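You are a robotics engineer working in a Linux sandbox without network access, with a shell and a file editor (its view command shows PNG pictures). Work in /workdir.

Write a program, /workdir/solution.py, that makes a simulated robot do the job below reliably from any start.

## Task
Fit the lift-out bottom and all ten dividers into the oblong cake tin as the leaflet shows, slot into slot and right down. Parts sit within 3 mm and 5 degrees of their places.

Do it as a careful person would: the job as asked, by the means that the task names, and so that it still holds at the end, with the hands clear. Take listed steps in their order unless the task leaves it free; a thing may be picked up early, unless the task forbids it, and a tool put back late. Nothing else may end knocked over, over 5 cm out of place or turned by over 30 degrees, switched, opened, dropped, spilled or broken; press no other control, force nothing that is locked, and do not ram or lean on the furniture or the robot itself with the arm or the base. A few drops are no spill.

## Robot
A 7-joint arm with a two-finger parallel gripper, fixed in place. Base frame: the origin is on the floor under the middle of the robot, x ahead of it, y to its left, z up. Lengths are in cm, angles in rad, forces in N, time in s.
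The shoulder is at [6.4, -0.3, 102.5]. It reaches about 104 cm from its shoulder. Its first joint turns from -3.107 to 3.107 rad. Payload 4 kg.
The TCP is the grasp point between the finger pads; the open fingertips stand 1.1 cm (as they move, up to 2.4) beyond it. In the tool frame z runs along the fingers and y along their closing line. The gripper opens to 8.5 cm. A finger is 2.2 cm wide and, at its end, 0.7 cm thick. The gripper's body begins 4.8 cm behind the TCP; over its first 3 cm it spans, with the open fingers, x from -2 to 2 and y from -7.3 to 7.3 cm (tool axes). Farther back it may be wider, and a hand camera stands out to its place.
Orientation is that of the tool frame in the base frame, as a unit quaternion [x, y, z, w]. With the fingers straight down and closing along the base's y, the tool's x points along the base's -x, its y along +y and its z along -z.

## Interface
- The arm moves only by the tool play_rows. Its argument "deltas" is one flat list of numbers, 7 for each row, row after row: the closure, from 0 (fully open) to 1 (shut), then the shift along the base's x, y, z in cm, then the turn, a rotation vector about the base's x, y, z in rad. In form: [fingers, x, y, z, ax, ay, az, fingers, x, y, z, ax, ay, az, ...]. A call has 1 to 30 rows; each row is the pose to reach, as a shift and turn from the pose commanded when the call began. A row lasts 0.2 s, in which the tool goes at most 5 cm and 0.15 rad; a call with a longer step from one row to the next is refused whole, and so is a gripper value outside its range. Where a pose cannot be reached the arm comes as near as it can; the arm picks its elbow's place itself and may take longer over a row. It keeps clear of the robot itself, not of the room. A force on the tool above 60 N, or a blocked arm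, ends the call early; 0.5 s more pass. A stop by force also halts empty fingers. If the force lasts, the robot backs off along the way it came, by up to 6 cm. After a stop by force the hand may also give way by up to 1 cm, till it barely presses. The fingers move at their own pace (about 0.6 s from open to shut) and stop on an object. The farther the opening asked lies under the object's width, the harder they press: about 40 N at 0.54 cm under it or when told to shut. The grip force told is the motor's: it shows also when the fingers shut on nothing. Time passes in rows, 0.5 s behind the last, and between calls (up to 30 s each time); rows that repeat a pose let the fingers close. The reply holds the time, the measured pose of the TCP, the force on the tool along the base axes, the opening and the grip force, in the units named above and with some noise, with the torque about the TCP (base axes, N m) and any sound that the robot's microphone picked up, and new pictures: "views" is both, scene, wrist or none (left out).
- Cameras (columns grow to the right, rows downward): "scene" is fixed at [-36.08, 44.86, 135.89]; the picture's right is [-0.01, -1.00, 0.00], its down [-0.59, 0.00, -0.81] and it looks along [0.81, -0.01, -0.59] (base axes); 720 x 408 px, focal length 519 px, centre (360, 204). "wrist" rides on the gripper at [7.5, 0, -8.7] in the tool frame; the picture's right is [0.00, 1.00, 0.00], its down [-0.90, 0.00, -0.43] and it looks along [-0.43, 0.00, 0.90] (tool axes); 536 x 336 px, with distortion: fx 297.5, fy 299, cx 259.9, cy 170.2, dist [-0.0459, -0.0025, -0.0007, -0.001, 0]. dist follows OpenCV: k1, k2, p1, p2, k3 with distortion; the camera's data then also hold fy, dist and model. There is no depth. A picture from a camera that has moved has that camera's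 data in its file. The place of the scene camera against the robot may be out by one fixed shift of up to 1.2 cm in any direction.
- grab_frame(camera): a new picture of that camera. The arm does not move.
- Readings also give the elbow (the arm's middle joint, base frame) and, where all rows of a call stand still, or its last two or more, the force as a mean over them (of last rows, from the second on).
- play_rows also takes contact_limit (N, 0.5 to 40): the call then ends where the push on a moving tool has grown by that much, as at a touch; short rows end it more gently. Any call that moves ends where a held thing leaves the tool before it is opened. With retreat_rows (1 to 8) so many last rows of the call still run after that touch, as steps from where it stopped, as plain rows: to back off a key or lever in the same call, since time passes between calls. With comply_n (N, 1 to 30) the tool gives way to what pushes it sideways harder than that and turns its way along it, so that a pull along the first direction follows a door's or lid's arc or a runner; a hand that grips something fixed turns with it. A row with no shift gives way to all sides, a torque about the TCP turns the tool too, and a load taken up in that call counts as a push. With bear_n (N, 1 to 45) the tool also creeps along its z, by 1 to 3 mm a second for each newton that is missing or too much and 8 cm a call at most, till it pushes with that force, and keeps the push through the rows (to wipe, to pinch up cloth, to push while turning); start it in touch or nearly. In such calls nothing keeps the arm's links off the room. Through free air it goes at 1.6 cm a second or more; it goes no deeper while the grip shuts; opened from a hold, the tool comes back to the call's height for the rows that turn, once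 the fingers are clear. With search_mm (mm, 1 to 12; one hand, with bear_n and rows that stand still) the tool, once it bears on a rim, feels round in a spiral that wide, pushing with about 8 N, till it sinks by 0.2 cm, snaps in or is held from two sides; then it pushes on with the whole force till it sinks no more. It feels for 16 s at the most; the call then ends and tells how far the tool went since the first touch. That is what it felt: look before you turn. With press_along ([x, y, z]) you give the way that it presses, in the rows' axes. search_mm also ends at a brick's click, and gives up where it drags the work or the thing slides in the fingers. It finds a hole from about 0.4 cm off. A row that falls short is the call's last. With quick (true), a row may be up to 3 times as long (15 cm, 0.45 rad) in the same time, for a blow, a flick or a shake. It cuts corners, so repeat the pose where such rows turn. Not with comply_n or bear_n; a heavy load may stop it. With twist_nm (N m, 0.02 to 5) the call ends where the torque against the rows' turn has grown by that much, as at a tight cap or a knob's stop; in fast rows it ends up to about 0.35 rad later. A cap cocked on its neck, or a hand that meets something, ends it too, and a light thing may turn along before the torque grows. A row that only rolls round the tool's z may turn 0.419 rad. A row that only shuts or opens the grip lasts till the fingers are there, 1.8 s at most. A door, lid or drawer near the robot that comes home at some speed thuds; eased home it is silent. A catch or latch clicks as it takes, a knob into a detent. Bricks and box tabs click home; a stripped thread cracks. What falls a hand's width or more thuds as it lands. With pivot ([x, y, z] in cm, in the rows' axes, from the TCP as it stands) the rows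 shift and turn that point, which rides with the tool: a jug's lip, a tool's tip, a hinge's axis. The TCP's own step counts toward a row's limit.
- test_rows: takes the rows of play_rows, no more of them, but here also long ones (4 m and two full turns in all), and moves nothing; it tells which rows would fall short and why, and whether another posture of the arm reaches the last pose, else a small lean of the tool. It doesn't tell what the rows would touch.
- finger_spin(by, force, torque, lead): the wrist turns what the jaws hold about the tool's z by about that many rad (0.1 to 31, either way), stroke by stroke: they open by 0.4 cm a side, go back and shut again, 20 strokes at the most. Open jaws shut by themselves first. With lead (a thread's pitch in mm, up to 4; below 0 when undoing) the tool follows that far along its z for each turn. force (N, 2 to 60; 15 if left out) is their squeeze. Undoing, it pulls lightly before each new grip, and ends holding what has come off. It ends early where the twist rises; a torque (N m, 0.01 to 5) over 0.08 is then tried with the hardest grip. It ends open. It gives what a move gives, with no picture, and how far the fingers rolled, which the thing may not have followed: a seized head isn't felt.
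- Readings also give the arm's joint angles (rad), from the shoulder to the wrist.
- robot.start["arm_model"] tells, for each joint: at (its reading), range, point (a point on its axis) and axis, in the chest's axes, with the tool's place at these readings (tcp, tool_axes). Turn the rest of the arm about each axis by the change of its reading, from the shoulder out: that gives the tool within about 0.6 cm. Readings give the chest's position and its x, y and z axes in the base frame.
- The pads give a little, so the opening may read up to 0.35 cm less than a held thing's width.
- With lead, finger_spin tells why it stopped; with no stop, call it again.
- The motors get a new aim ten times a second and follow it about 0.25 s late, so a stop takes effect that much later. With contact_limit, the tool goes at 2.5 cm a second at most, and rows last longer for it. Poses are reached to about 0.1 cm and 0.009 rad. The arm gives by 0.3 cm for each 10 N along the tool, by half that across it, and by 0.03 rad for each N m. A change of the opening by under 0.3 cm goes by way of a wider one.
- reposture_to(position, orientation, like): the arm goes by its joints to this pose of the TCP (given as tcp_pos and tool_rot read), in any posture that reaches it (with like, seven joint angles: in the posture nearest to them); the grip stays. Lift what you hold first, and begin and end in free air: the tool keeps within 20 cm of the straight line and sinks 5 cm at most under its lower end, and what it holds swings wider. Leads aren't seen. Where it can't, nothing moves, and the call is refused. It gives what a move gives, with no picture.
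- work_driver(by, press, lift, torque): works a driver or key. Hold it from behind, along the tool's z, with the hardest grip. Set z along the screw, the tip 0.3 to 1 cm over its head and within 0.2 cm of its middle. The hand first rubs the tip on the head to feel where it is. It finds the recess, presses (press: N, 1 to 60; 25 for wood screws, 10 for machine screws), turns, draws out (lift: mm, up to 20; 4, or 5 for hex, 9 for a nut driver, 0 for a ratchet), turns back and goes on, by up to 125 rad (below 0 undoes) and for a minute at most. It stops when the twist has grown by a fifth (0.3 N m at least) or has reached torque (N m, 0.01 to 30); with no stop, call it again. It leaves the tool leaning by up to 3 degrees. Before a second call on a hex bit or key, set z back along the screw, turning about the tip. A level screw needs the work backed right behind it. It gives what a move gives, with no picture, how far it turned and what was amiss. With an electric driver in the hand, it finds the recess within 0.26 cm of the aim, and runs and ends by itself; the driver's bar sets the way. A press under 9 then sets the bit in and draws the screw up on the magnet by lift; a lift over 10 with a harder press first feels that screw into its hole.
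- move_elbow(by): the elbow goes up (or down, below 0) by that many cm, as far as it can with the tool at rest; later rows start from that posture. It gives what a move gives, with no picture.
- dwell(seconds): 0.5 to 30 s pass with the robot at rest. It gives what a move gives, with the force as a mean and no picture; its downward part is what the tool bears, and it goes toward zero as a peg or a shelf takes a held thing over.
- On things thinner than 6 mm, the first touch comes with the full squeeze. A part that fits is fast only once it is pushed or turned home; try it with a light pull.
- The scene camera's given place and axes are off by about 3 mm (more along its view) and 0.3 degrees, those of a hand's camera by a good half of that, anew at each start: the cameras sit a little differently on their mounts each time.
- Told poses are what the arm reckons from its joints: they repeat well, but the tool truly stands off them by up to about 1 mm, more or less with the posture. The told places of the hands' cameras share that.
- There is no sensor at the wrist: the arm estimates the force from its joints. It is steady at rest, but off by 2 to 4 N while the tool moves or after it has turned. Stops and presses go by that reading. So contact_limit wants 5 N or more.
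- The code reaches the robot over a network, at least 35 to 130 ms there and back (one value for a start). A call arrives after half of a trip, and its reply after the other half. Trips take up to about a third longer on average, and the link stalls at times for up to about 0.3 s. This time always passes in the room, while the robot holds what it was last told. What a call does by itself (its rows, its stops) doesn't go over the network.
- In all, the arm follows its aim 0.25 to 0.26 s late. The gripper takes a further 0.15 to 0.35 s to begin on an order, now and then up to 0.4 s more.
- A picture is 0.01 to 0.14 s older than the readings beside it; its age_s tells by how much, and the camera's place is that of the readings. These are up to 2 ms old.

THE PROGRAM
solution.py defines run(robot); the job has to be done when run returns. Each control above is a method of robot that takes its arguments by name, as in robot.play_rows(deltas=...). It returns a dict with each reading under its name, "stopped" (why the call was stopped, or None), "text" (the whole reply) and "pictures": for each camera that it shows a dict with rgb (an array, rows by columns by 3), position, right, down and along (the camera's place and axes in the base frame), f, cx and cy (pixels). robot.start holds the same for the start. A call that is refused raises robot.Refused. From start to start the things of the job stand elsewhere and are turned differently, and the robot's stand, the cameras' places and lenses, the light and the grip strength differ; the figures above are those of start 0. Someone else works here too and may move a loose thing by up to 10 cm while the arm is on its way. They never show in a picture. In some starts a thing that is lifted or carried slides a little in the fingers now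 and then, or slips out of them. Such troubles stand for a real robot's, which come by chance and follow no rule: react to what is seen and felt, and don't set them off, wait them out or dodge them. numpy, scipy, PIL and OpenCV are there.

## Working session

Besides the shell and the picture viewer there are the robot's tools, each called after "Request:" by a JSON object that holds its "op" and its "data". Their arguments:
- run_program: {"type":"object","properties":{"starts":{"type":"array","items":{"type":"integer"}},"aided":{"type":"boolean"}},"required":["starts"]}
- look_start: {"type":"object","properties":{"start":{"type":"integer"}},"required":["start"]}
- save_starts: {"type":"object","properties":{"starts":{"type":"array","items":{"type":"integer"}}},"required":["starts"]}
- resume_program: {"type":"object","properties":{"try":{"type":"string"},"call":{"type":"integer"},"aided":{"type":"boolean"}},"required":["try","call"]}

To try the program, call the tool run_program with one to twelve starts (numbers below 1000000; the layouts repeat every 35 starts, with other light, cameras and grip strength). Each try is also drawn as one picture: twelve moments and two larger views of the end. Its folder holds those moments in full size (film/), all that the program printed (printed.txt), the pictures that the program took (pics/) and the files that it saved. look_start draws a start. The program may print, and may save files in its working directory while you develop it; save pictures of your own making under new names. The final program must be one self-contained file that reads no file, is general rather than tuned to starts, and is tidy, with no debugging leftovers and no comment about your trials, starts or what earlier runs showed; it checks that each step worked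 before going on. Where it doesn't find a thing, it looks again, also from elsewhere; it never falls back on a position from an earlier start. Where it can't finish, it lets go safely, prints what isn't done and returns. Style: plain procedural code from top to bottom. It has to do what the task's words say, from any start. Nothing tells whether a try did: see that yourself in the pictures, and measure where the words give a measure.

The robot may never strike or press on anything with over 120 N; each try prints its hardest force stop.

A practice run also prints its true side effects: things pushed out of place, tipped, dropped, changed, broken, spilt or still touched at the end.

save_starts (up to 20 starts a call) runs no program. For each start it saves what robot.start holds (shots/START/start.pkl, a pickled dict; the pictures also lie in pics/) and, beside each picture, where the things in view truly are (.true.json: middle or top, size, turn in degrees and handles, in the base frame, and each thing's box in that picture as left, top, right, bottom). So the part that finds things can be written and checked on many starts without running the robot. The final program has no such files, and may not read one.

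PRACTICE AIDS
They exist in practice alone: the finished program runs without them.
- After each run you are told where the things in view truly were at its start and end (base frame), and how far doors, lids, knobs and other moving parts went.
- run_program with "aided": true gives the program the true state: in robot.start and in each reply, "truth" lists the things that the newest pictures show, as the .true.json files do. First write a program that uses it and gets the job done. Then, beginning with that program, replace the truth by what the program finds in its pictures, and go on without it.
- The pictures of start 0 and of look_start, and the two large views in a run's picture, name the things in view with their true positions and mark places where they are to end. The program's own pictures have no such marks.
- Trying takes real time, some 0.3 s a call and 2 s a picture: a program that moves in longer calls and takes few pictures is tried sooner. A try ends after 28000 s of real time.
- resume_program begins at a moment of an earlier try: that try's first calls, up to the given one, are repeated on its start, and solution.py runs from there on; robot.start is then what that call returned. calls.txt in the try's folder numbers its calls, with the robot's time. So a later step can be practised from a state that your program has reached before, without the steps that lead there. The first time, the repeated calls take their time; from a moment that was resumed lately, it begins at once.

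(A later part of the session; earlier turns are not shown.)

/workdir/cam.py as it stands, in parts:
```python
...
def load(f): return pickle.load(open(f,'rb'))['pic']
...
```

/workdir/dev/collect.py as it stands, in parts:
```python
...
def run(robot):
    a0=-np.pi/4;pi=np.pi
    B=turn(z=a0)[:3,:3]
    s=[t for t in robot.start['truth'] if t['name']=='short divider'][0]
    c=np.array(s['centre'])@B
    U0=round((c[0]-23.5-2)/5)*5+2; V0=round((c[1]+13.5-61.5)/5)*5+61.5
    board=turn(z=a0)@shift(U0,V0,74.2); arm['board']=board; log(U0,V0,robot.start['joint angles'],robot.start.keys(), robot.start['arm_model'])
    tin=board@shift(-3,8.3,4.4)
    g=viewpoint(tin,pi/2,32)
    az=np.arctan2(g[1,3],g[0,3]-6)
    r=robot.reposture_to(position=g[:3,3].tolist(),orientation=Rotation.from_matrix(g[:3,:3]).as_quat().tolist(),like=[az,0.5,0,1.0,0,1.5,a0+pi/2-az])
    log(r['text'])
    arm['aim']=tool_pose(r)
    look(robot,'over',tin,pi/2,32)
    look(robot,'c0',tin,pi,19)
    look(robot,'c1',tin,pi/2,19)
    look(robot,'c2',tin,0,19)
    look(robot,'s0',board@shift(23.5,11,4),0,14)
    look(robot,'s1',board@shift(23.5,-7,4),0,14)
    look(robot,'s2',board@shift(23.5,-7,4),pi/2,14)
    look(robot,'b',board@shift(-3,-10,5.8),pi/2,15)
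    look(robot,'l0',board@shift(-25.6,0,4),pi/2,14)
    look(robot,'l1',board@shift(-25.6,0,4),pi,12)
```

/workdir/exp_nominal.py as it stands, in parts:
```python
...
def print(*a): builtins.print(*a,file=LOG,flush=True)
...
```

View /workdir/tmp/m.png

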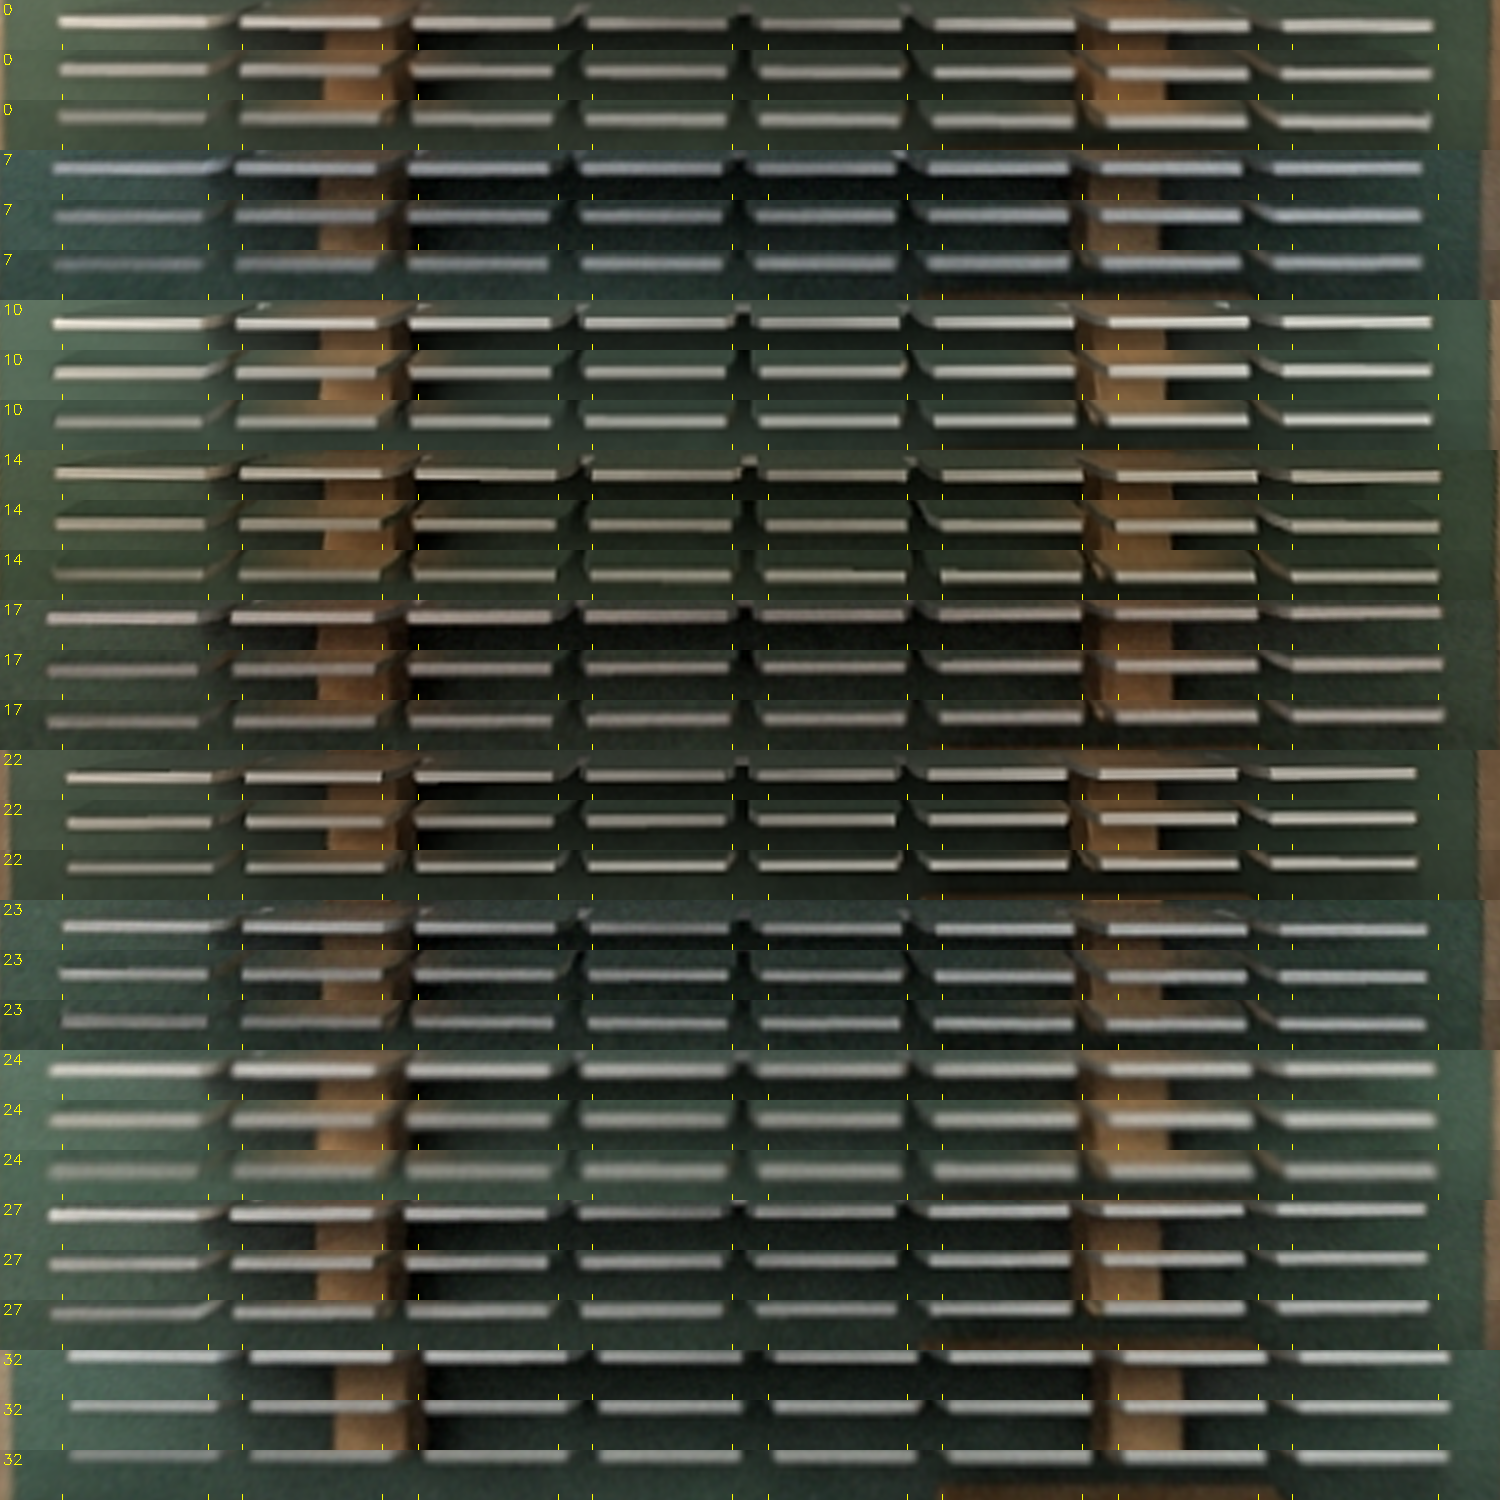

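```bash
cd /workdir && cat > dev/vis.py <<'E'
import itertools
import cv2
import numpy as np
from scipy.optimize import least_squares
from scipy.spatial.transform import Rotation
def shift(x=0.0, y=0.0, z=0.0):
    pose = np.eye(4); pose[:3, 3] = x, y, z; return pose
def turn(x=0.0, y=0.0, z=0.0):
    pose = np.eye(4); pose[:3, :3] = Rotation.from_rotvec([x, y, z]).as_matrix(); return pose
def nudge(v): return shift(*v[:3])@turn(*v[3:])
def between(a, b):
    return np.r_[b[:3, 3] - a[:3, 3], Rotation.from_matrix(b[:3, :3] @ a[:3, :3].T).as_rotvec()]
def place(pose, points): return points @ pose[:3, :3].T + pose[:3, 3]
inv=np.linalg.inv
state={'mount':np.eye(4)}

def edge(start, end, count):
    """Marks (point, way to the dark side) along a level edge that is bright on its left."""
    start, end = np.array(start, float), np.array(end, float)
    dark = np.cross(end - start, [0, 0, 1]) / np.linalg.norm(end - start)
    return [(start + (end - start) * (k + 0.5) / count, dark) for k in range(count)]
def rectangle(x0, x1, y0, y1, z, counts):
    corners = [(x0, y0, z), (x1, y0, z), (x1, y1, z), (x0, y1, z), (x0, y0, z)]
    return [mark for k in range(4) for mark in edge(corners[k], corners[k + 1], counts[k])]
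def top_edge(half, slots, count):
    ends = np.r_[-half, np.ravel([(s - 0.35, s + 0.35) for s in slots]), half].reshape(-1, 2)
    return [m for a, b in ends for m in rectangle(a, b, -0.1, 0.1, 0, (count, 1, count, 1))]
RIM = np.array(rectangle(-14.5, 14.5, -8.35, 8.35, 0, (24, 14, 24, 14)))
LONG = np.array(top_edge(13.75, 3.5*np.arange(-3,4), 3))
SHORT = np.array(top_edge(7.55, [], 12))
W=7.55
def walls():
    ends = np.r_[-W, np.ravel([(s - 0.35, s + 0.35) for s in (-3.9,0,3.9)]), W].reshape(-1, 2)
    return [m for a,b in ends for m in rectangle(13.75,13.95,a,b,0,(1,4,1,0))+rectangle(-13.95,-13.75,a,b,0,(1,0,1,4))]
WALLS=np.array(walls())
PLATE=np.array(rectangle(-13,13,-7.8,7.8,-5.6,(16,0,16,0)))
BOTTOM=np.concatenate([WALLS,PLATE])

def make_view(picture):
    camera = shift(*picture["position"])
    camera[:3, :3] = np.transpose([picture["right"], picture["down"], picture["along"]])
    blue = cv2.GaussianBlur(picture["rgb"][..., 2].astype(np.float32), (0, 0), 0.6)
    for side in (-1,1):
        pts=np.array([(100,245),(100,212),(135,212),(270,320),(270,340),(120,340)])*[side,1]+[picture['cx'],0]
        cv2.fillPoly(blue,[pts.astype(np.int32)],float('nan'))
    return dict(picture, camera=camera, blue=blue)
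def pixels(view, local):
    x, y = local[..., 0] / local[..., 2], local[..., 1] / local[..., 2]
    k1, k2, p1, p2, k3 = view.get("dist", np.zeros(5))
    r2 = x * x + y * y
    scale = 1 + r2 * (k1 + r2 * (k2 + r2 * k3))
    col = view["f"] * (x * scale + 2 * p1 * x * y + p2 * (r2 + 2 * x * x)) + view["cx"] - HALF
    row = view.get("fy", view["f"]) * (y * scale + 2 * p2 * x * y + p1 * (r2 + 2 * y * y)) + view["cy"] - HALF
    ahead = (local[..., 2] > 0) & (r2 < 2)
    return np.where(ahead, col, -9).astype(np.float32), row.astype(np.float32)
HALF=0.5
def sample(view, image, local):
    return cv2.remap(image, *pixels(view, local), cv2.INTER_LINEAR, borderValue=float('nan'))
def search(view, pose, marks, spans, step):
    """spans: x, y, z, yaw"""
    arm = np.abs(marks[:, 0]).max()
    steps = step * np.array([1, 1, 2, 1 / arm])
    axes = [s * np.arange(-int(span / s), int(span / s) + 1) for span, s in zip(spans, steps)]
    slides = np.array(list(itertools.product(axes[0], axes[1], axes[2])))
    seen = inv(view["camera"] @ state["mount"]) @ pose
    best = (-1, pose)
    for yaw in axes[3]:
        light, dark = (sample(view, view["blue"], place(seen, slides[:, None] + place(turn(z=yaw), marks[:, 0] + s * marks[:, 1]))) for s in (-step, step))
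        score = np.nan_to_num(np.clip((light - dark) / (light + dark + 20), -0.2, 0.2)).mean(1) / 0.2
        if score.max() > best[0]:
            best = score.max(), pose @ shift(*slides[score.argmax()]) @ turn(z=yaw)
    return best[1],best[0]
def sight(view, pose, marks, reach):
    seen = inv(view["camera"] @ state["mount"]) @ pose
    offsets = np.arange(-reach - 0.08, reach + 0.09, 0.02)
    level = sample(view, view["blue"], place(seen, marks[:, :1] + marks[:, 1:] * offsets[:, None]))
    visible = np.isfinite(level).all(1)
    marks, level = marks[visible], level[visible]
    fall = level[:, :-8] - level[:, 8:]
    peak = np.clip(fall - 0.7 * fall.max(1, keepdims=True), 0, None) * (np.abs(np.arange(fall.shape[1]) - fall.argmax(1)[:, None]) < 6) + 1e-9
    offset = peak @ offsets[4:-4] / peak.sum(1)
    found = fall.max(1) > 0.1 * (level.mean(1) + 10)
    planes = np.cross(place(seen, marks[:, 0] + marks[:, 1] * offset[:, None]), np.cross(marks[:, 1], [0, 0, 1]) @ seen[:3, :3].T)
    planes /= np.linalg.norm(planes, axis=1, keepdims=True)
    return marks[found], planes[found], offset[found], visible.sum()
def fit(views, pose, marks, spread, mount_spread=np.zeros(6)):
    spreads = np.r_[spread, mount_spread]
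    free=spreads>0
    start=pose; m0=state['mount']; x=np.zeros(free.sum())
    def unpack(x):
        v=np.zeros(12); v[free]=x*spreads[free]
        return start@nudge(v[:6]), m0@nudge(v[6:])
    for reach in (0.4, 0.25, 0.16):
        sights = [sight(view, pose, marks, reach) for view in views]
        def misses(x):
            p,m=unpack(x)
            return np.concatenate([x*0.3]+[np.sum(place(inv(view["camera"] @ m) @ p, s[0][:, 0]) * s[1], 1)/0.04 for view, s in zip(views, sights)])
        x = least_squares(misses, x, loss="cauchy").x
        pose,state['mount']=unpack(x)
    sights = [sight(view, pose, marks, 0.25) for view in views]
    return pose, sum((np.abs(s[2])<0.1).sum() for s in sights)/max(1,sum(s[3] for s in sights)), sights
E
cat > dev/ev1.py <<'E'
import sys,pickle,time
sys.path.insert(0,'/workdir/dev')
from vis import *
import vis
np.set_printoptions(suppress=True,precision=2,linewidth=220,sign=' ',floatmode='fixed')
def err(t,p): 
    e=between(np.eye(4),inv(t)@p); return np.r_[e[:3],e[5]*14]
res={}
for S in [0,7,10,14,17,22,23,24,27,32]:
    L=lambda n:pickle.load(open(f'runs/011_start{S}/{n}.pkl','rb'))
    board=L('over')['board']; vw={n:make_view(L(n)['pic']) for n in 'over c0 c1 c2 s0 s1 s2 b l0 l1'.split()}
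    state['mount']=np.eye(4); t0=time.time()
    true=board@shift(-3,8.3,4.4)
    tin,sc=search(vw['over'],true@nudge([2,-2,2,0,0,0.03]),RIM,(4,4,3,0.06),0.3)
    tin,q,_=fit([vw['over']],tin,RIM,[1,1,1,0,0,.05])
    tin,q2,ss=fit([vw[n] for n in 'over c0 c1 c2'.split()],tin,RIM,[1,1,1,0,0,.05],[.1,.1,.15,.002,.002,.002])
    print(S,'tin',err(true,tin),'%.2f %.2f %.2f'%(sc,q,q2),'mount',between(np.eye(4),state['mount'])*[1,1,1,100,100,100],'%.1fs'%(time.time()-t0))
    res.setdefault('tin',[]).append(err(true,tin))
    print('     sides',[np.array([np.median(s[2][s[0][:,1]@d>0.9]) if (s[0][:,1]@d>0.9).any() else 9 for d in ([1,0,0],[-1,0,0],[0,1,0],[0,-1,0])]) for s in ss])
    est=tin@shift(3,-8.3,-4.4)
    for n,M,ps in (('l1',LONG,[shift(u,0,4)@turn(z=np.pi/2) for u in(-29.8,-25.6,-21.4)]),('l0',LONG,[shift(u,0,4)@turn(z=np.pi/2) for u in(-29.8,-25.6,-21.4)]),('s0',SHORT,[shift(23.5,v,4) for v in (13.5,9)]),('s1',SHORT,[shift(23.5,v,4) for v in (-4.5,-9)]),('b',BOTTOM,[shift(-3,-10,5.8)])):
        for p in ps:
            if n=='b' and S in(7,24): continue
            a,sc=search(vw[n],est@p,M,(1,.8,0,0.03),0.1)
            a,q,_=fit([vw[n]],a,M,[1,1,0,0,0,.05])
            res.setdefault(n,[]).append(np.r_[err(board@p,a),sc,q])
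for n,v in res.items():
    v=np.array(v); print(n,'mean',v.mean(0),'sd',v.std(0),'min',v.min(0),'max',v.max(0))
E
python3 dev/ev1.py
```

```text
0 tin [-0.06 -0.03  0.02 -0.01] 1.00 1.00 0.91 mount [ 0.10 -0.02 -0.12 -0.16  0.01 -0.10] 0.3s
     sides [array([ 0.00,  0.01,  0.03,  0.09]), array([ 0.01,  9.00,  0.01,  0.01]), array([-0.04, -0.03,  0.00,  0.02]), array([ 9.00,  0.00, -0.01, -0.00])]
7 tin [-0.11 -0.04 -0.15  0.03] 1.00 0.99 0.99 mount [-0.03 -0.02  0.01 -0.14  0.55  0.15] 0.3s
     sides [array([ 0.02,  0.01,  0.02,  0.06]), array([ 0.00,  9.00,  0.00, -0.00]), array([-0.06, -0.01,  0.01,  0.02]), array([ 9.00, -0.02, -0.00, -0.00])]
10 tin [ 0.11 -0.20  0.77  0.03] 1.00 1.00 0.88 mount [-0.08  0.44 -0.65 -0.12  0.28  0.03] 0.3s
     sides [array([ 0.00,  0.00,  0.02,  0.02]), array([ 0.03,  9.00,  0.00, -0.00]), array([-0.07, -0.01, -0.00, -0.01]), array([ 9.00, -0.01, -0.02,  0.00])]
14 tin [ 0.03  0.02 -0.17 -0.01] 1.00 1.00 0.98 mount [-0.10  0.05  0.26  0.25  0.55  0.09] 0.3s
     sides [array([-0.00,  0.00,  0.03,  0.06]), array([ 0.01,  9.00,  0.01,  0.01]), array([-0.02, -0.03,  0.00, -0.02]), array([ 9.00,  0.02, -0.02, -0.00])]
17 tin [-0.17 -0.02  0.21  0.06] 1.00 1.00 0.92 mount [-0.08  0.07  0.03  0.03  0.23  0.18] 0.3s
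     sides [array([ 0.00, -0.00,  0.03,  0.05]), array([ 0.00,  9.00,  0.00,  0.00]), array([-0.03, -0.02,  0.00,  0.01]), array([ 9.00,  0.01, -0.01, -0.00])]
22 tin [-0.04  0.09 -0.11  0.07] 1.00 0.99 0.93 mount [ 0.26 -0.04 -0.40 -0.23 -0.08 -0.06] 0.3s
     sides [array([ 0.00, -0.00,  0.02,  0.08]), array([ 0.01,  9.00,  0.02,  0.01]), array([-0.07, -0.01,  0.00,  0.00]), array([ 9.00, -0.01, -0.02, -0.00])]
23 tin [-0.03 -0.04 -0.77 -0.06] 1.00 1.00 0.97 mount [-0.01 -0.37  0.44 -0.07 -0.12  0.19] 0.3s
     sides [array([ 0.00, -0.00,  0.03,  0.05]), array([ 0.03,  9.00,  0.01,  0.00]), array([-0.05,  0.02, -0.00, -0.01]), array([ 9.00, -0.04, -0.03, -0.00])]
24 tin [-0.05 -0.09  0.03  0.01] 1.00 1.00 0.90 mount [ 0.02  0.14  0.21  0.34  0.09  0.09] 0.3s
     sides [array([ 0.02,  0.03,  0.02,  0.13]), array([-0.02,  9.00,  0.00, -0.01]), array([-0.08, -0.03,  0.01,  0.03]), array([ 9.00, -0.02,  0.00, -0.01])]
27 tin [ 0.02 -0.10 -0.81  0.04] 1.00 1.00 0.96 mount [ 0.12 -0.19  0.80 -0.47 -0.17  0.18] 0.3s
     sides [array([ 0.02,  0.01,  0.02,  0.09]), array([ 0.01,  9.00,  0.01, -0.00]), array([-0.04, -0.00, -0.01, -0.02]), array([ 9.00, -0.02, -0.00, -0.00])]
32 tin [-0.04  0.12  0.10  0.01] 1.00 0.99 0.90 mount [-0.11  0.35  0.14 -0.10  0.24  0.11] 0.3s
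     sides [array([ 0.01,  0.03,  0.03,  0.07]), array([ 0.00,  9.00,  0.00, -0.00]), array([-0.06, -0.03,  0.00,  0.00]), array([ 9.00,  0.00,  0.00,  0.00])]
tin mean [-0.03 -0.03 -0.09  0.02] sd [ 0.07  0.09  0.43  0.04] min [-0.17 -0.20 -0.81 -0.06] max [ 0.11  0.12  0.77  0.07]
l1 mean [-0.04  0.00 -0.09  0.00  0.98  0.99] sd [ 0.09  0.08  0.43  0.04  0.03  0.01] min [-0.15 -0.13 -0.81 -0.07  0.86  0.98] max [ 0.15  0.13  0.77  0.06  1.00  1.00]
l0 mean [-0.03  0.03 -0.09  0.00  0.81  0.97] sd [ 0.09  0.08  0.43  0.04  0.02  0.05] min [-0.18 -0.10 -0.81 -0.09  0.74  0.79] max [ 0.13  0.17  0.77  0.07  0.83  1.00]
s0 mean [-0.01  0.02 -0.09  0.01  0.98  0.95] sd [ 0.15  0.08  0.43  0.04  0.01  0.03] min [-0.26 -0.16 -0.81 -0.08  0.96  0.81] max [ 0.22  0.12  0.77  0.07  1.00  0.96]
s1 mean [ 0.04  0.00 -0.09  0.01  0.97  0.95] sd [ 0.14  0.09  0.43  0.05  0.01  0.04] min [-0.19 -0.16 -0.81 -0.09  0.96  0.77] max [ 0.26  0.13  0.77  0.08  0.99  0.96]
b mean [-0.04 -0.04 -0.09 -0.00  0.94  0.89] sd [ 0.07  0.11  0.48  0.04  0.01  0.02] min [-0.18 -0.19 -0.81 -0.09  0.91  0.85] max [ 0.09  0.10  0.77  0.05  0.96  0.93]
```

```bash
cd /workdir && cat > dev/ev1.py <<'E'
import sys,pickle,time
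sys.path.insert(0,'/workdir/dev')
from vis import *
import vis
np.set_printoptions(suppress=True,precision=2,linewidth=220,sign=' ',floatmode='fixed')
def err(t,p): 
    e=between(np.eye(4),inv(t)@p); return np.r_[e[:3],e[5]*14]
def test(names,ms,zs,verbose=False):
  res={}
  for S in [0,7,10,14,17,22,23,24,27,32]:
    L=lambda n:pickle.load(open(f'runs/011_start{S}/{n}.pkl','rb'))
    board=L('over')['board']; vw={n:make_view(L(n)['pic']) for n in 'over c0 c1 c2 s0 s1 s2 b l0 l1'.split()}
    state['mount']=np.eye(4); t0=time.time()
    true=board@shift(-3,8.3,4.4)
    tin,q,_=fit([vw['over']],true,RIM,[1,1,zs,0,0,.05])
    tin,q2,ss=fit([vw[n] for n in names.split()],tin,RIM,[1,1,zs,0,0,.05],ms)
    if verbose: print(S,'tin',err(true,tin),'%.2f %.2f'%(q,q2),'mount',between(np.eye(4),state['mount'])*[1,1,1,100,100,100],'%.1fs'%(time.time()-t0))
    res.setdefault('tin',[]).append(err(true,tin))
    est=tin@shift(3,-8.3,-4.4)
    for n,M,ps in (('l1',LONG,[shift(u,0,4)@turn(z=np.pi/2) for u in(-29.8,-25.6,-21.4)]),('s0',SHORT,[shift(23.5,v,4) for v in (13.5,9)]),('s1',SHORT,[shift(23.5,v,4) for v in (-4.5,-9)]),('s2',SHORT,[shift(23.5,v,4) for v in (-4.5,-9)]),('b',BOTTOM,[shift(-3,-10,5.8)])):
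        for p in ps:
            if n=='b' and S in(7,24): continue
            a,q,_=fit([vw[n]],est@p,M,[1,1,0,0,0,.05])
            res.setdefault(n,[]).append(np.r_[err(board@p,a)])
  print(names,ms,zs)
  for n,v in res.items():
    v=np.array(v); print('  ',n,'mean',v.mean(0),'sd',v.std(0),'absmax',np.abs(v).max(0))
test('c0 c1 c2',[0]*6,1,True)
test('c0 c1 c2',[.01,.01,.01,.0002,.0002,.0002],1,True)
test('c0 c1 c2',[.02,.02,.01,.0004,.0004,.0004],1)
test('c0 c1 c2',[.04,.04,.01,.001,.001,.001],1)
test('c0 c1 c2',[.02,.02,.1,.0004,.0004,.0004],0,True)
test('over c0 c1 c2',[.02,.02,.01,.0004,.0004,.0004],1)
E
python3 dev/ev1.py
```

```text
0 tin [-0.10 -0.07 -0.09 -0.05] 1.00 0.68 mount [ 0.00  0.00  0.00  0.00  0.00  0.00] 0.0s
7 tin [-0.23 -0.00 -0.10  0.02] 0.97 0.49 mount [ 0.00  0.00  0.00  0.00  0.00  0.00] 0.0s
10 tin [ 0.06 -0.21 -0.10  0.01] 1.00 0.66 mount [ 0.00  0.00  0.00  0.00  0.00  0.00] 0.0s
14 tin [-0.02  0.07  0.00 -0.01] 1.00 0.78 mount [ 0.00  0.00  0.00  0.00  0.00  0.00] 0.0s
17 tin [-0.19 -0.01  0.16  0.07] 1.00 0.90 mount [ 0.00  0.00  0.00  0.00  0.00  0.00] 0.0s
22 tin [-0.28 -0.10 -0.54  0.04] 0.99 0.57 mount [ 0.00  0.00  0.00  0.00  0.00  0.00] 0.0s
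23 tin [ 0.01 -0.12 -0.12 -0.03] 1.00 0.82 mount [ 0.00  0.00  0.00  0.00  0.00  0.00] 0.0s
24 tin [-0.10 -0.07  0.10 -0.01] 1.00 0.86 mount [ 0.00  0.00  0.00  0.00  0.00  0.00] 0.0s
27 tin [ 0.08 -0.07 -0.43 -0.04] 1.00 0.48 mount [ 0.00  0.00  0.00  0.00  0.00  0.00] 0.0s
32 tin [-0.05  0.13 -0.08  0.02] 0.49 0.58 mount [ 0.00  0.00  0.00  0.00  0.00  0.00] 0.0s
c0 c1 c2 [0, 0, 0, 0, 0, 0] 1
   tin mean [-0.08 -0.05 -0.12  0.00] sd [ 0.11  0.09  0.20  0.03] absmax [ 0.28  0.21  0.54  0.07]
   l1 mean [-0.09  0.06 -0.12  0.01] sd [ 0.11  0.13  0.20  0.04] absmax [ 0.27  0.34  0.54  0.08]
   s0 mean [-0.04  0.06 -0.12  0.01] sd [ 0.15  0.13  0.20  0.05] absmax [ 0.29  0.33  0.54  0.07]
   s1 mean [-0.04  0.05 -0.12  0.01] sd [ 0.13  0.14  0.20  0.05] absmax [ 0.28  0.35  0.54  0.09]
   s2 mean [-0.08  0.02 -0.12  0.01] sd [ 0.12  0.15  0.20  0.04] absmax [ 0.30  0.42  0.54  0.08]
   b mean [-0.09  0.04 -0.15 -0.00] sd [ 0.12  0.19  0.21  0.04] absmax [ 0.29  0.47  0.54  0.06]
0 tin [-0.06 -0.03 -0.12 -0.02] 1.00 0.90 mount [ 0.10 -0.02 -0.01  0.02 -0.00 -0.00] 0.0s
7 tin [-0.12 -0.04 -0.16  0.05] 0.97 0.98 mount [-0.01  0.01  0.01 -0.03  0.50  0.01] 0.0s
10 tin [ 0.10 -0.21  0.03  0.02] 1.00 0.87 mount [-0.00  0.16  0.00 -0.00  0.03  0.01] 0.0s
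14 tin [ 0.03  0.00  0.09 -0.01] 1.00 0.98 mount [ 0.01  0.19  0.00  0.31  0.21  0.01] 0.1s
17 tin [-0.18 -0.02  0.22  0.07] 1.00 0.89 mount [-0.01  0.07  0.01  0.00  0.05  0.02] 0.0s
22 tin [-0.04  0.09 -0.57  0.07] 0.99 0.91 mount [ 0.22 -0.16 -0.00 -0.01  0.02  0.01] 0.1s
23 tin [-0.04 -0.09 -0.29 -0.04] 1.00 0.98 mount [-0.04 -0.13 -0.00  0.00 -0.00  0.01] 0.0s
24 tin [-0.06 -0.09  0.23  0.02] 1.00 0.97 mount [ 0.04  0.19  0.00  0.23  0.03  0.01] 0.1s
27 tin [ 0.02 -0.17  0.05  0.07] 1.00 0.97 mount [ 0.07  0.22  0.00 -0.35  0.03  0.01] 0.1s
32 tin [-0.04  0.13 -0.81  0.01] 0.49 0.88 mount [-0.03  0.00  0.93  0.01 -0.00  0.00] 0.1s
c0 c1 c2 [0.01, 0.01, 0.01, 0.0002, 0.0002, 0.0002] 1
   tin mean [-0.04 -0.04 -0.13  0.03] sd [ 0.07  0.10  0.32  0.04] absmax [ 0.18  0.21  0.81  0.07]
   l1 mean [-0.03 -0.01 -0.13  0.01] sd [ 0.09  0.08  0.32  0.04] absmax [ 0.16  0.14  0.81  0.08]
   s0 mean [-0.09 -0.01 -0.13  0.01] sd [ 0.13  0.10  0.32  0.04] absmax [ 0.27  0.17  0.81  0.07]
   s1 mean [-0.04  0.00 -0.13  0.00] sd [ 0.15  0.09  0.32  0.04] absmax [ 0.26  0.18  0.81  0.07]
   s2 mean [-0.04 -0.04 -0.13  0.01] sd [ 0.07  0.09  0.32  0.04] absmax [ 0.21  0.19  0.81  0.08]
   b mean [-0.04 -0.04 -0.17  0.00] sd [ 0.07  0.11  0.33  0.04] absmax [ 0.18  0.19  0.81  0.06]
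c0 c1 c2 [0.02, 0.02, 0.01, 0.0004, 0.0004, 0.0004] 1
   tin mean [-0.04 -0.04 -0.03  0.03] sd [ 0.07  0.10  0.25  0.04] absmax [ 0.18  0.21  0.57  0.08]
   l1 mean [-0.03 -0.01 -0.03  0.01] sd [ 0.10  0.08  0.25  0.04] absmax [ 0.16  0.14  0.57  0.08]
   s0 mean [-0.09 -0.01 -0.03  0.01] sd [ 0.13  0.09  0.25  0.05] absmax [ 0.27  0.17  0.57  0.07]
   s1 mean [-0.04  0.01 -0.03  0.00] sd [ 0.15  0.09  0.25  0.05] absmax [ 0.26  0.17  0.57  0.07]
   s2 mean [-0.04 -0.04 -0.03  0.01] sd [ 0.08  0.09  0.25  0.04] absmax [ 0.23  0.19  0.57  0.08]
   b mean [-0.04 -0.04 -0.05  0.00] sd [ 0.07  0.11  0.26  0.05] absmax [ 0.18  0.19  0.57  0.07]
c0 c1 c2 [0.04, 0.04, 0.01, 0.001, 0.001, 0.001] 1
   tin mean [-0.04 -0.04 -0.03  0.02] sd [ 0.07  0.10  0.25  0.04] absmax [ 0.17  0.21  0.57  0.07]
   l1 mean [-0.04 -0.01 -0.03  0.00] sd [ 0.10  0.08  0.25  0.04] absmax [ 0.16  0.14  0.57  0.08]
   s0 mean [-0.09 -0.00 -0.03  0.01] sd [ 0.13  0.09  0.25  0.05] absmax [ 0.27  0.16  0.57  0.09]
   s1 mean [-0.04  0.01 -0.03  0.00] sd [ 0.15  0.09  0.25  0.05] absmax [ 0.26  0.16  0.57  0.09]
   s2 mean [-0.05 -0.04 -0.03 -0.00] sd [ 0.09  0.09  0.25  0.05] absmax [ 0.23  0.19  0.57  0.10]
   b mean [-0.04 -0.04 -0.05 -0.00] sd [ 0.07  0.11  0.26  0.05] absmax [ 0.18  0.19  0.57  0.10]
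0 tin [-0.06 -0.03  0.00 -0.02] 1.00 0.90 mount [ 0.10  0.02 -0.12 -0.02 -0.01 -0.01] 0.0s
7 tin [-0.11 -0.04  0.00  0.05] 1.00 0.98 mount [-0.02  0.07 -0.14 -0.06  0.52  0.02] 0.0s
10 tin [ 0.10 -0.21  0.00  0.03] 1.00 0.87 mount [-0.02  0.15  0.03 -0.00  0.10  0.03] 0.0s
14 tin [ 0.03  0.01  0.00 -0.01] 0.80 0.98 mount [ 0.02  0.15  0.09  0.33  0.16  0.02] 0.0s
17 tin [-0.18 -0.02  0.00  0.08] 0.54 0.89 mount [-0.08 -0.01  0.21  0.06  0.27  0.04] 0.0s
22 tin [-0.04  0.09  0.00  0.07] 0.70 0.90 mount [ 0.21  0.05 -0.52 -0.10  0.06  0.02] 0.0s
23 tin [-0.03 -0.11  0.00 -0.04] 0.82 0.98 mount [-0.05 -0.01 -0.27 -0.01  0.03  0.05] 0.0s
24 tin [-0.06 -0.09  0.00  0.02] 0.50 0.98 mount [ 0.04  0.09  0.21  0.25  0.04  0.01] 0.0s
27 tin [ 0.02 -0.17  0.00  0.07] 0.95 0.97 mount [ 0.06  0.19  0.05 -0.38  0.07  0.03] 0.0s
32 tin [-0.04  0.12  0.00  0.01] 0.47 0.87 mount [-0.04  0.35  0.21  0.02  0.04  0.03] 0.0s
c0 c1 c2 [0.02, 0.02, 0.1, 0.0004, 0.0004, 0.0004] 0
   tin mean [-0.04 -0.04  0.00  0.03] sd [ 0.07  0.10  0.00  0.04] absmax [ 0.18  0.21  0.00  0.08]
   l1 mean [-0.04 -0.01  0.00  0.01] sd [ 0.10  0.08  0.00  0.04] absmax [ 0.16  0.14  0.00  0.08]
   s0 mean [-0.09 -0.01  0.00  0.01] sd [ 0.13  0.09  0.00  0.05] absmax [ 0.26  0.17  0.00  0.07]
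   s1 mean [-0.02  0.01  0.00  0.00] sd [ 0.14  0.09  0.00  0.05] absmax [ 0.26  0.17  0.00  0.07]
   s2 mean [-0.05 -0.04  0.00  0.01] sd [ 0.07  0.09  0.00  0.04] absmax [ 0.23  0.19  0.00  0.08]
   b mean [-0.04 -0.04  0.00  0.00] sd [ 0.07  0.11  0.00  0.05] absmax [ 0.18  0.19  0.00  0.07]
over c0 c1 c2 [0.02, 0.02, 0.01, 0.0004, 0.0004, 0.0004] 1
   tin mean [-0.03 -0.04 -0.01  0.03] sd [ 0.07  0.10  0.25  0.04] absmax [ 0.18  0.21  0.55  0.08]
   l1 mean [-0.04 -0.01 -0.01  0.01] sd [ 0.09  0.08  0.25  0.04] absmax [ 0.15  0.13  0.55  0.09]
   s0 mean [-0.05 -0.01 -0.01  0.02] sd [ 0.15  0.09  0.25  0.04] absmax [ 0.26  0.18  0.55  0.07]
   s1 mean [-0.01  0.01 -0.01  0.01] sd [ 0.15  0.09  0.25  0.04] absmax [ 0.23  0.16  0.55  0.07]
   s2 mean [-0.05 -0.04 -0.01  0.01] sd [ 0.07  0.10  0.25  0.04] absmax [ 0.22  0.21  0.55  0.08]
   b mean [-0.04 -0.04 -0.03  0.01] sd [ 0.07  0.11  0.25  0.04] absmax [ 0.18  0.19  0.55  0.06]
```

```bash
cd /workdir && cat > dev/ev2.py <<'E'
import sys,pickle,time
sys.path.insert(0,'/workdir/dev')
from vis import *
import vis
np.set_printoptions(suppress=True,precision=2,linewidth=220,sign=' ',floatmode='fixed')
def test(names,ms,zf,verbose=False):
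  res={}
  for S in [0,7,10,14,17,22,23,24,27,32]:
    L=lambda n:pickle.load(open(f'runs/011_start{S}/{n}.pkl','rb'))
    board=L('over')['board']; vw={n:make_view(L(n)['pic']) for n in 'over c0 c1 c2 s0 s1 s2 b l0 l1'.split()}
    def err(t,p):
        e=between(inv(board)@t,inv(board)@p); return np.r_[e[:3],e[5]*14]
    state['mount']=np.eye(4); t0=time.time()
    true=board@shift(-3,8.3,4.4)
    tin,q2,ss=fit([vw[n] for n in names.split()],true,RIM,[1,1,0,0,0,.05],ms)
    tin,q2,ss=fit([vw[n] for n in names.split()],tin,RIM,[1,1,0,0,0,.05],ms)
    e0=err(true,tin)
    if verbose: print(S,'tin',e0,'%.2f'%(q2),'mount',between(np.eye(4),state['mount'])*[1,1,1,100,100,100])
    est=tin@shift(3,-8.3,-4.4)
    for n,M,ps in (('c1',RIM,[shift(-3,8.3,4.4)]),('l1',LONG,[shift(u,0,4)@turn(z=np.pi/2) for u in(-29.8,-25.6,-21.4)]),('l0',LONG,[shift(u,0,4)@turn(z=np.pi/2) for u in(-29.8,-25.6,-21.4)]),('s0',SHORT,[shift(23.5,v,4) for v in (13.5,9)]),('s1',SHORT,[shift(23.5,v,4) for v in (-4.5,-9)]),('s2',SHORT,[shift(23.5,v,4) for v in (-4.5,-9)]),('b',BOTTOM,[shift(-3,-10,5.8)])):
        for p in ps:
            if n=='b' and S in(7,24): continue
            a,q,_=fit([vw[n]],est@p,M,[1,1,zf,0,0,.05])
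            res.setdefault(n,[]).append(np.r_[err(board@p,a)-e0])
  print(names,ms,zf)
  for n,v in res.items():
    v=np.array(v); print('  ',n,'mean',v.mean(0),'sd',v.std(0),'absmax',np.abs(v).max(0))
test('c0 c1 c2',[.05,.05,.1,.0005,.0005,.0005],0,True)
test('c0 c1 c2',[.2,.2,.2,.003,.003,.003],0,True)
test('c0 c1 c2',[.2,.2,.2,.003,.003,.003],1)
test('over c0 c1 c2',[.2,.2,.2,.003,.003,.003],0)
E
python3 dev/ev2.py
```

```text
0 tin [-0.06 -0.03  0.00 -0.02] 0.90 mount [ 0.12  0.02 -0.12 -0.01 -0.06 -0.04]
7 tin [-0.11 -0.04  0.00  0.05] 0.98 mount [-0.05  0.07 -0.14 -0.06  0.62  0.04]
10 tin [ 0.11 -0.21  0.00  0.03] 0.87 mount [-0.07  0.16  0.03  0.04  0.26  0.05]
14 tin [ 0.03  0.01  0.00 -0.01] 0.98 mount [ 0.02  0.18  0.09  0.40  0.17  0.05]
17 tin [-0.17 -0.02  0.00  0.09] 0.89 mount [-0.13  0.01  0.21  0.09  0.43  0.06]
22 tin [-0.04  0.09  0.00  0.07] 0.90 mount [ 0.20  0.05 -0.52 -0.11  0.09  0.03]
23 tin [-0.03 -0.11  0.00 -0.05] 0.98 mount [-0.08 -0.02 -0.27 -0.02  0.12  0.13]
24 tin [-0.06 -0.09  0.00  0.02] 0.97 mount [ 0.04  0.13  0.21  0.35  0.03  0.01]
27 tin [ 0.02 -0.17  0.00  0.06] 0.97 mount [ 0.06  0.19  0.05 -0.38  0.06  0.07]
32 tin [-0.04  0.12  0.00  0.01] 0.88 mount [-0.08  0.36  0.21  0.04  0.14  0.06]
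c0 c1 c2 [0.05, 0.05, 0.1, 0.0005, 0.0005, 0.0005] 0
   c1 mean [-0.01  0.00  0.00  0.00] sd [ 0.01  0.00  0.00  0.01] absmax [ 0.02  0.01  0.00  0.01]
   l1 mean [ 0.05  0.00  0.00 -0.02] sd [ 0.03  0.05  0.00  0.01] absmax [ 0.11  0.09  0.00  0.04]
   l0 mean [ 0.00  0.00  0.00 -0.02] sd [ 0.02  0.02  0.00  0.01] absmax [ 0.05  0.06  0.00  0.05]
   s0 mean [-0.04  0.04  0.00 -0.01] sd [ 0.10  0.03  0.00  0.02] absmax [ 0.18  0.09  0.00  0.07]
   s1 mean [ 0.03  0.06  0.00 -0.02] sd [ 0.13  0.03  0.00  0.02] absmax [ 0.25  0.11  0.00  0.07]
   s2 mean [-0.03  0.00  0.00 -0.02] sd [ 0.07  0.03  0.00  0.02] absmax [ 0.16  0.08  0.00  0.07]
   b mean [-0.02 -0.00  0.00 -0.02] sd [ 0.01  0.02  0.00  0.01] absmax [ 0.04  0.03  0.00  0.03]
0 tin [-0.06 -0.03  0.00 -0.00] 0.90 mount [ 0.13  0.02 -0.12 -0.02 -0.08 -0.17]
7 tin [-0.11 -0.04  0.00  0.03] 0.98 mount [-0.06  0.07 -0.14 -0.07  0.62  0.16]
10 tin [ 0.11 -0.21  0.00  0.10] 0.87 mount [-0.15  0.17  0.03  0.07  0.58 -0.35]
14 tin [ 0.03  0.01  0.00  0.02] 0.98 mount [-0.02  0.19  0.09  0.43  0.35 -0.14]
17 tin [-0.17 -0.02  0.00  0.08] 0.89 mount [-0.15  0.02  0.21  0.12  0.48  0.12]
22 tin [-0.04  0.09  0.00  0.08] 0.90 mount [ 0.17  0.04 -0.52 -0.13  0.19 -0.05]
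23 tin [-0.05 -0.11  0.00 -0.38] 0.99 mount [ 0.05 -0.01 -0.27  0.01 -0.76  2.33]
24 tin [-0.06 -0.09  0.00  0.01] 0.97 mount [ 0.04  0.15  0.21  0.41 -0.01  0.11]
27 tin [ 0.02 -0.17  0.00 -0.10] 0.97 mount [ 0.13  0.18  0.04 -0.43 -0.41  1.14]
32 tin [-0.04  0.12  0.00  0.01] 0.89 mount [-0.11  0.37  0.20  0.06  0.23  0.07]
c0 c1 c2 [0.2, 0.2, 0.2, 0.003, 0.003, 0.003] 0
   c1 mean [-0.01  0.00  0.00  0.00] sd [ 0.01  0.00  0.00  0.00] absmax [ 0.02  0.01  0.00  0.01]
   l1 mean [ 0.05  0.01  0.00 -0.02] sd [ 0.03  0.09  0.00  0.01] absmax [ 0.11  0.42  0.00  0.05]
   l0 mean [ 0.00  0.02  0.00 -0.02] sd [ 0.02  0.09  0.00  0.01] absmax [ 0.05  0.48  0.00  0.05]
   s0 mean [-0.04 -0.04  0.00 -0.01] sd [ 0.09  0.25  0.00  0.02] absmax [ 0.18  0.86  0.00  0.07]
   s1 mean [-0.07 -0.03  0.00  0.01] sd [ 0.29  0.22  0.00  0.10] absmax [ 0.92  0.70  0.00  0.45]
   s2 mean [-0.06 -0.09  0.00  0.00] sd [ 0.15  0.26  0.00  0.09] absmax [ 0.48  0.89  0.00  0.38]
   b mean [-0.02 -0.00  0.00 -0.02] sd [ 0.01  0.02  0.00  0.01] absmax [ 0.04  0.03  0.00  0.03]
c0 c1 c2 [0.2, 0.2, 0.2, 0.003, 0.003, 0.003] 1
   c1 mean [-0.01  0.00 -0.02 -0.00] sd [ 0.01  0.00  0.01  0.01] absmax [ 0.02  0.01  0.04  0.01]
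   l1 mean [ 0.04  0.02  0.04 -0.02] sd [ 0.04  0.11  0.16  0.01] absmax [ 0.11  0.55  0.90  0.05]
   l0 mean [ 0.05  0.04  0.36 -0.02] sd [ 0.23  0.21  1.50  0.01] absmax [ 1.26  0.85  6.36  0.05]
   s0 mean [ 0.27 -0.06  0.60  0.01] sd [ 0.32  0.25  0.49  0.09] absmax [ 1.63  0.82  2.60  0.39]
   s1 mean [ 0.37  0.01  0.82 -0.00] sd [ 0.91  0.23  1.31  0.02] absmax [ 3.90  0.71  6.13  0.06]
   s2 mean [-0.51  0.76  2.30 -0.01] sd [ 1.64  1.65  4.32  0.08] absmax [  6.21   7.24  16.81   0.33]
   b mean [-0.02 -0.00 -0.00 -0.02] sd [ 0.03  0.02  0.05  0.01] absmax [ 0.09  0.05  0.11  0.03]
over c0 c1 c2 [0.2, 0.2, 0.2, 0.003, 0.003, 0.003] 0
   c1 mean [-0.01 -0.00  0.00  0.00] sd [ 0.01  0.00  0.00  0.01] absmax [ 0.03  0.01  0.00  0.02]
   l1 mean [ 0.04  0.01  0.00 -0.02] sd [ 0.03  0.05  0.00  0.01] absmax [ 0.10  0.09  0.00  0.04]
   l0 mean [ 0.00  0.01  0.00 -0.02] sd [ 0.02  0.03  0.00  0.01] absmax [ 0.05  0.08  0.00  0.05]
   s0 mean [-0.01  0.04  0.00 -0.01] sd [ 0.11  0.03  0.00  0.02] absmax [ 0.25  0.08  0.00  0.06]
   s1 mean [-0.03  0.05  0.00 -0.00] sd [ 0.10  0.03  0.00  0.02] absmax [ 0.23  0.11  0.00  0.07]
   s2 mean [ 0.01  0.00  0.00 -0.02] sd [ 0.07  0.04  0.00  0.02] absmax [ 0.13  0.07  0.00  0.06]
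   b mean [-0.02 -0.00  0.00 -0.02] sd [ 0.01  0.02  0.00  0.01] absmax [ 0.03  0.03  0.00  0.03]
```

```bash
cd /workdir && cat > dev/zoom2.py <<'E'
import sys,pickle,time
sys.path.insert(0,'/workdir/dev')
from vis import *
rows=[]
for S in [0,7,10,14,17,22,23,24,27,32]:
    L=lambda n:pickle.load(open(f'runs/011_start{S}/{n}.pkl','rb'))
    board=L('over')['board']; vw={n:make_view(L(n)['pic']) for n in 'over c0 c1 c2 s0 s1 s2'.split()}
    state['mount']=np.eye(4)
    tin=board@shift(-3,8.3,4.4)
    for k in range(2): tin,q2,ss=fit([vw[n] for n in 'c0 c1 c2'.split()],tin,RIM,[1,1,0,0,0,.05],[.05,.05,.1,.0005,.0005,.0005])
    est=tin@shift(3,-8.3,-4.4); row=[]
    for n,v in (('s0',13.5),('s0',9),('s1',-4.5),('s1',-13.5),('s2',-4.5),('s2',-9),('s2',-13.5)):
        seen=inv(vw[n]['camera']@state['mount'])@est@shift(23.5,v,4)
        for c in(-7.6,7.6):
            x,y=np.meshgrid(np.arange(-.7,.7,.0125)+c,np.arange(-.6,.6,.0125))
            im=cv2.remap(vw[n]['rgb'],*pixels(vw[n],place(seen,np.stack([x,y,0*x],-1))),cv2.INTER_CUBIC)[...,::-1].copy()
            for t in (7.55,7.8): im[-12:,int((np.sign(c)*t-c+.7)/.0125)]=(0,255,255)
            im[:,0]=255*(c<0)
            row.append(im)
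    rows.append(np.hstack(row))
cv2.imwrite('tmp/m.png',np.vstack(rows))
E
python3 dev/zoom2.py
```

```text
(no output)
```

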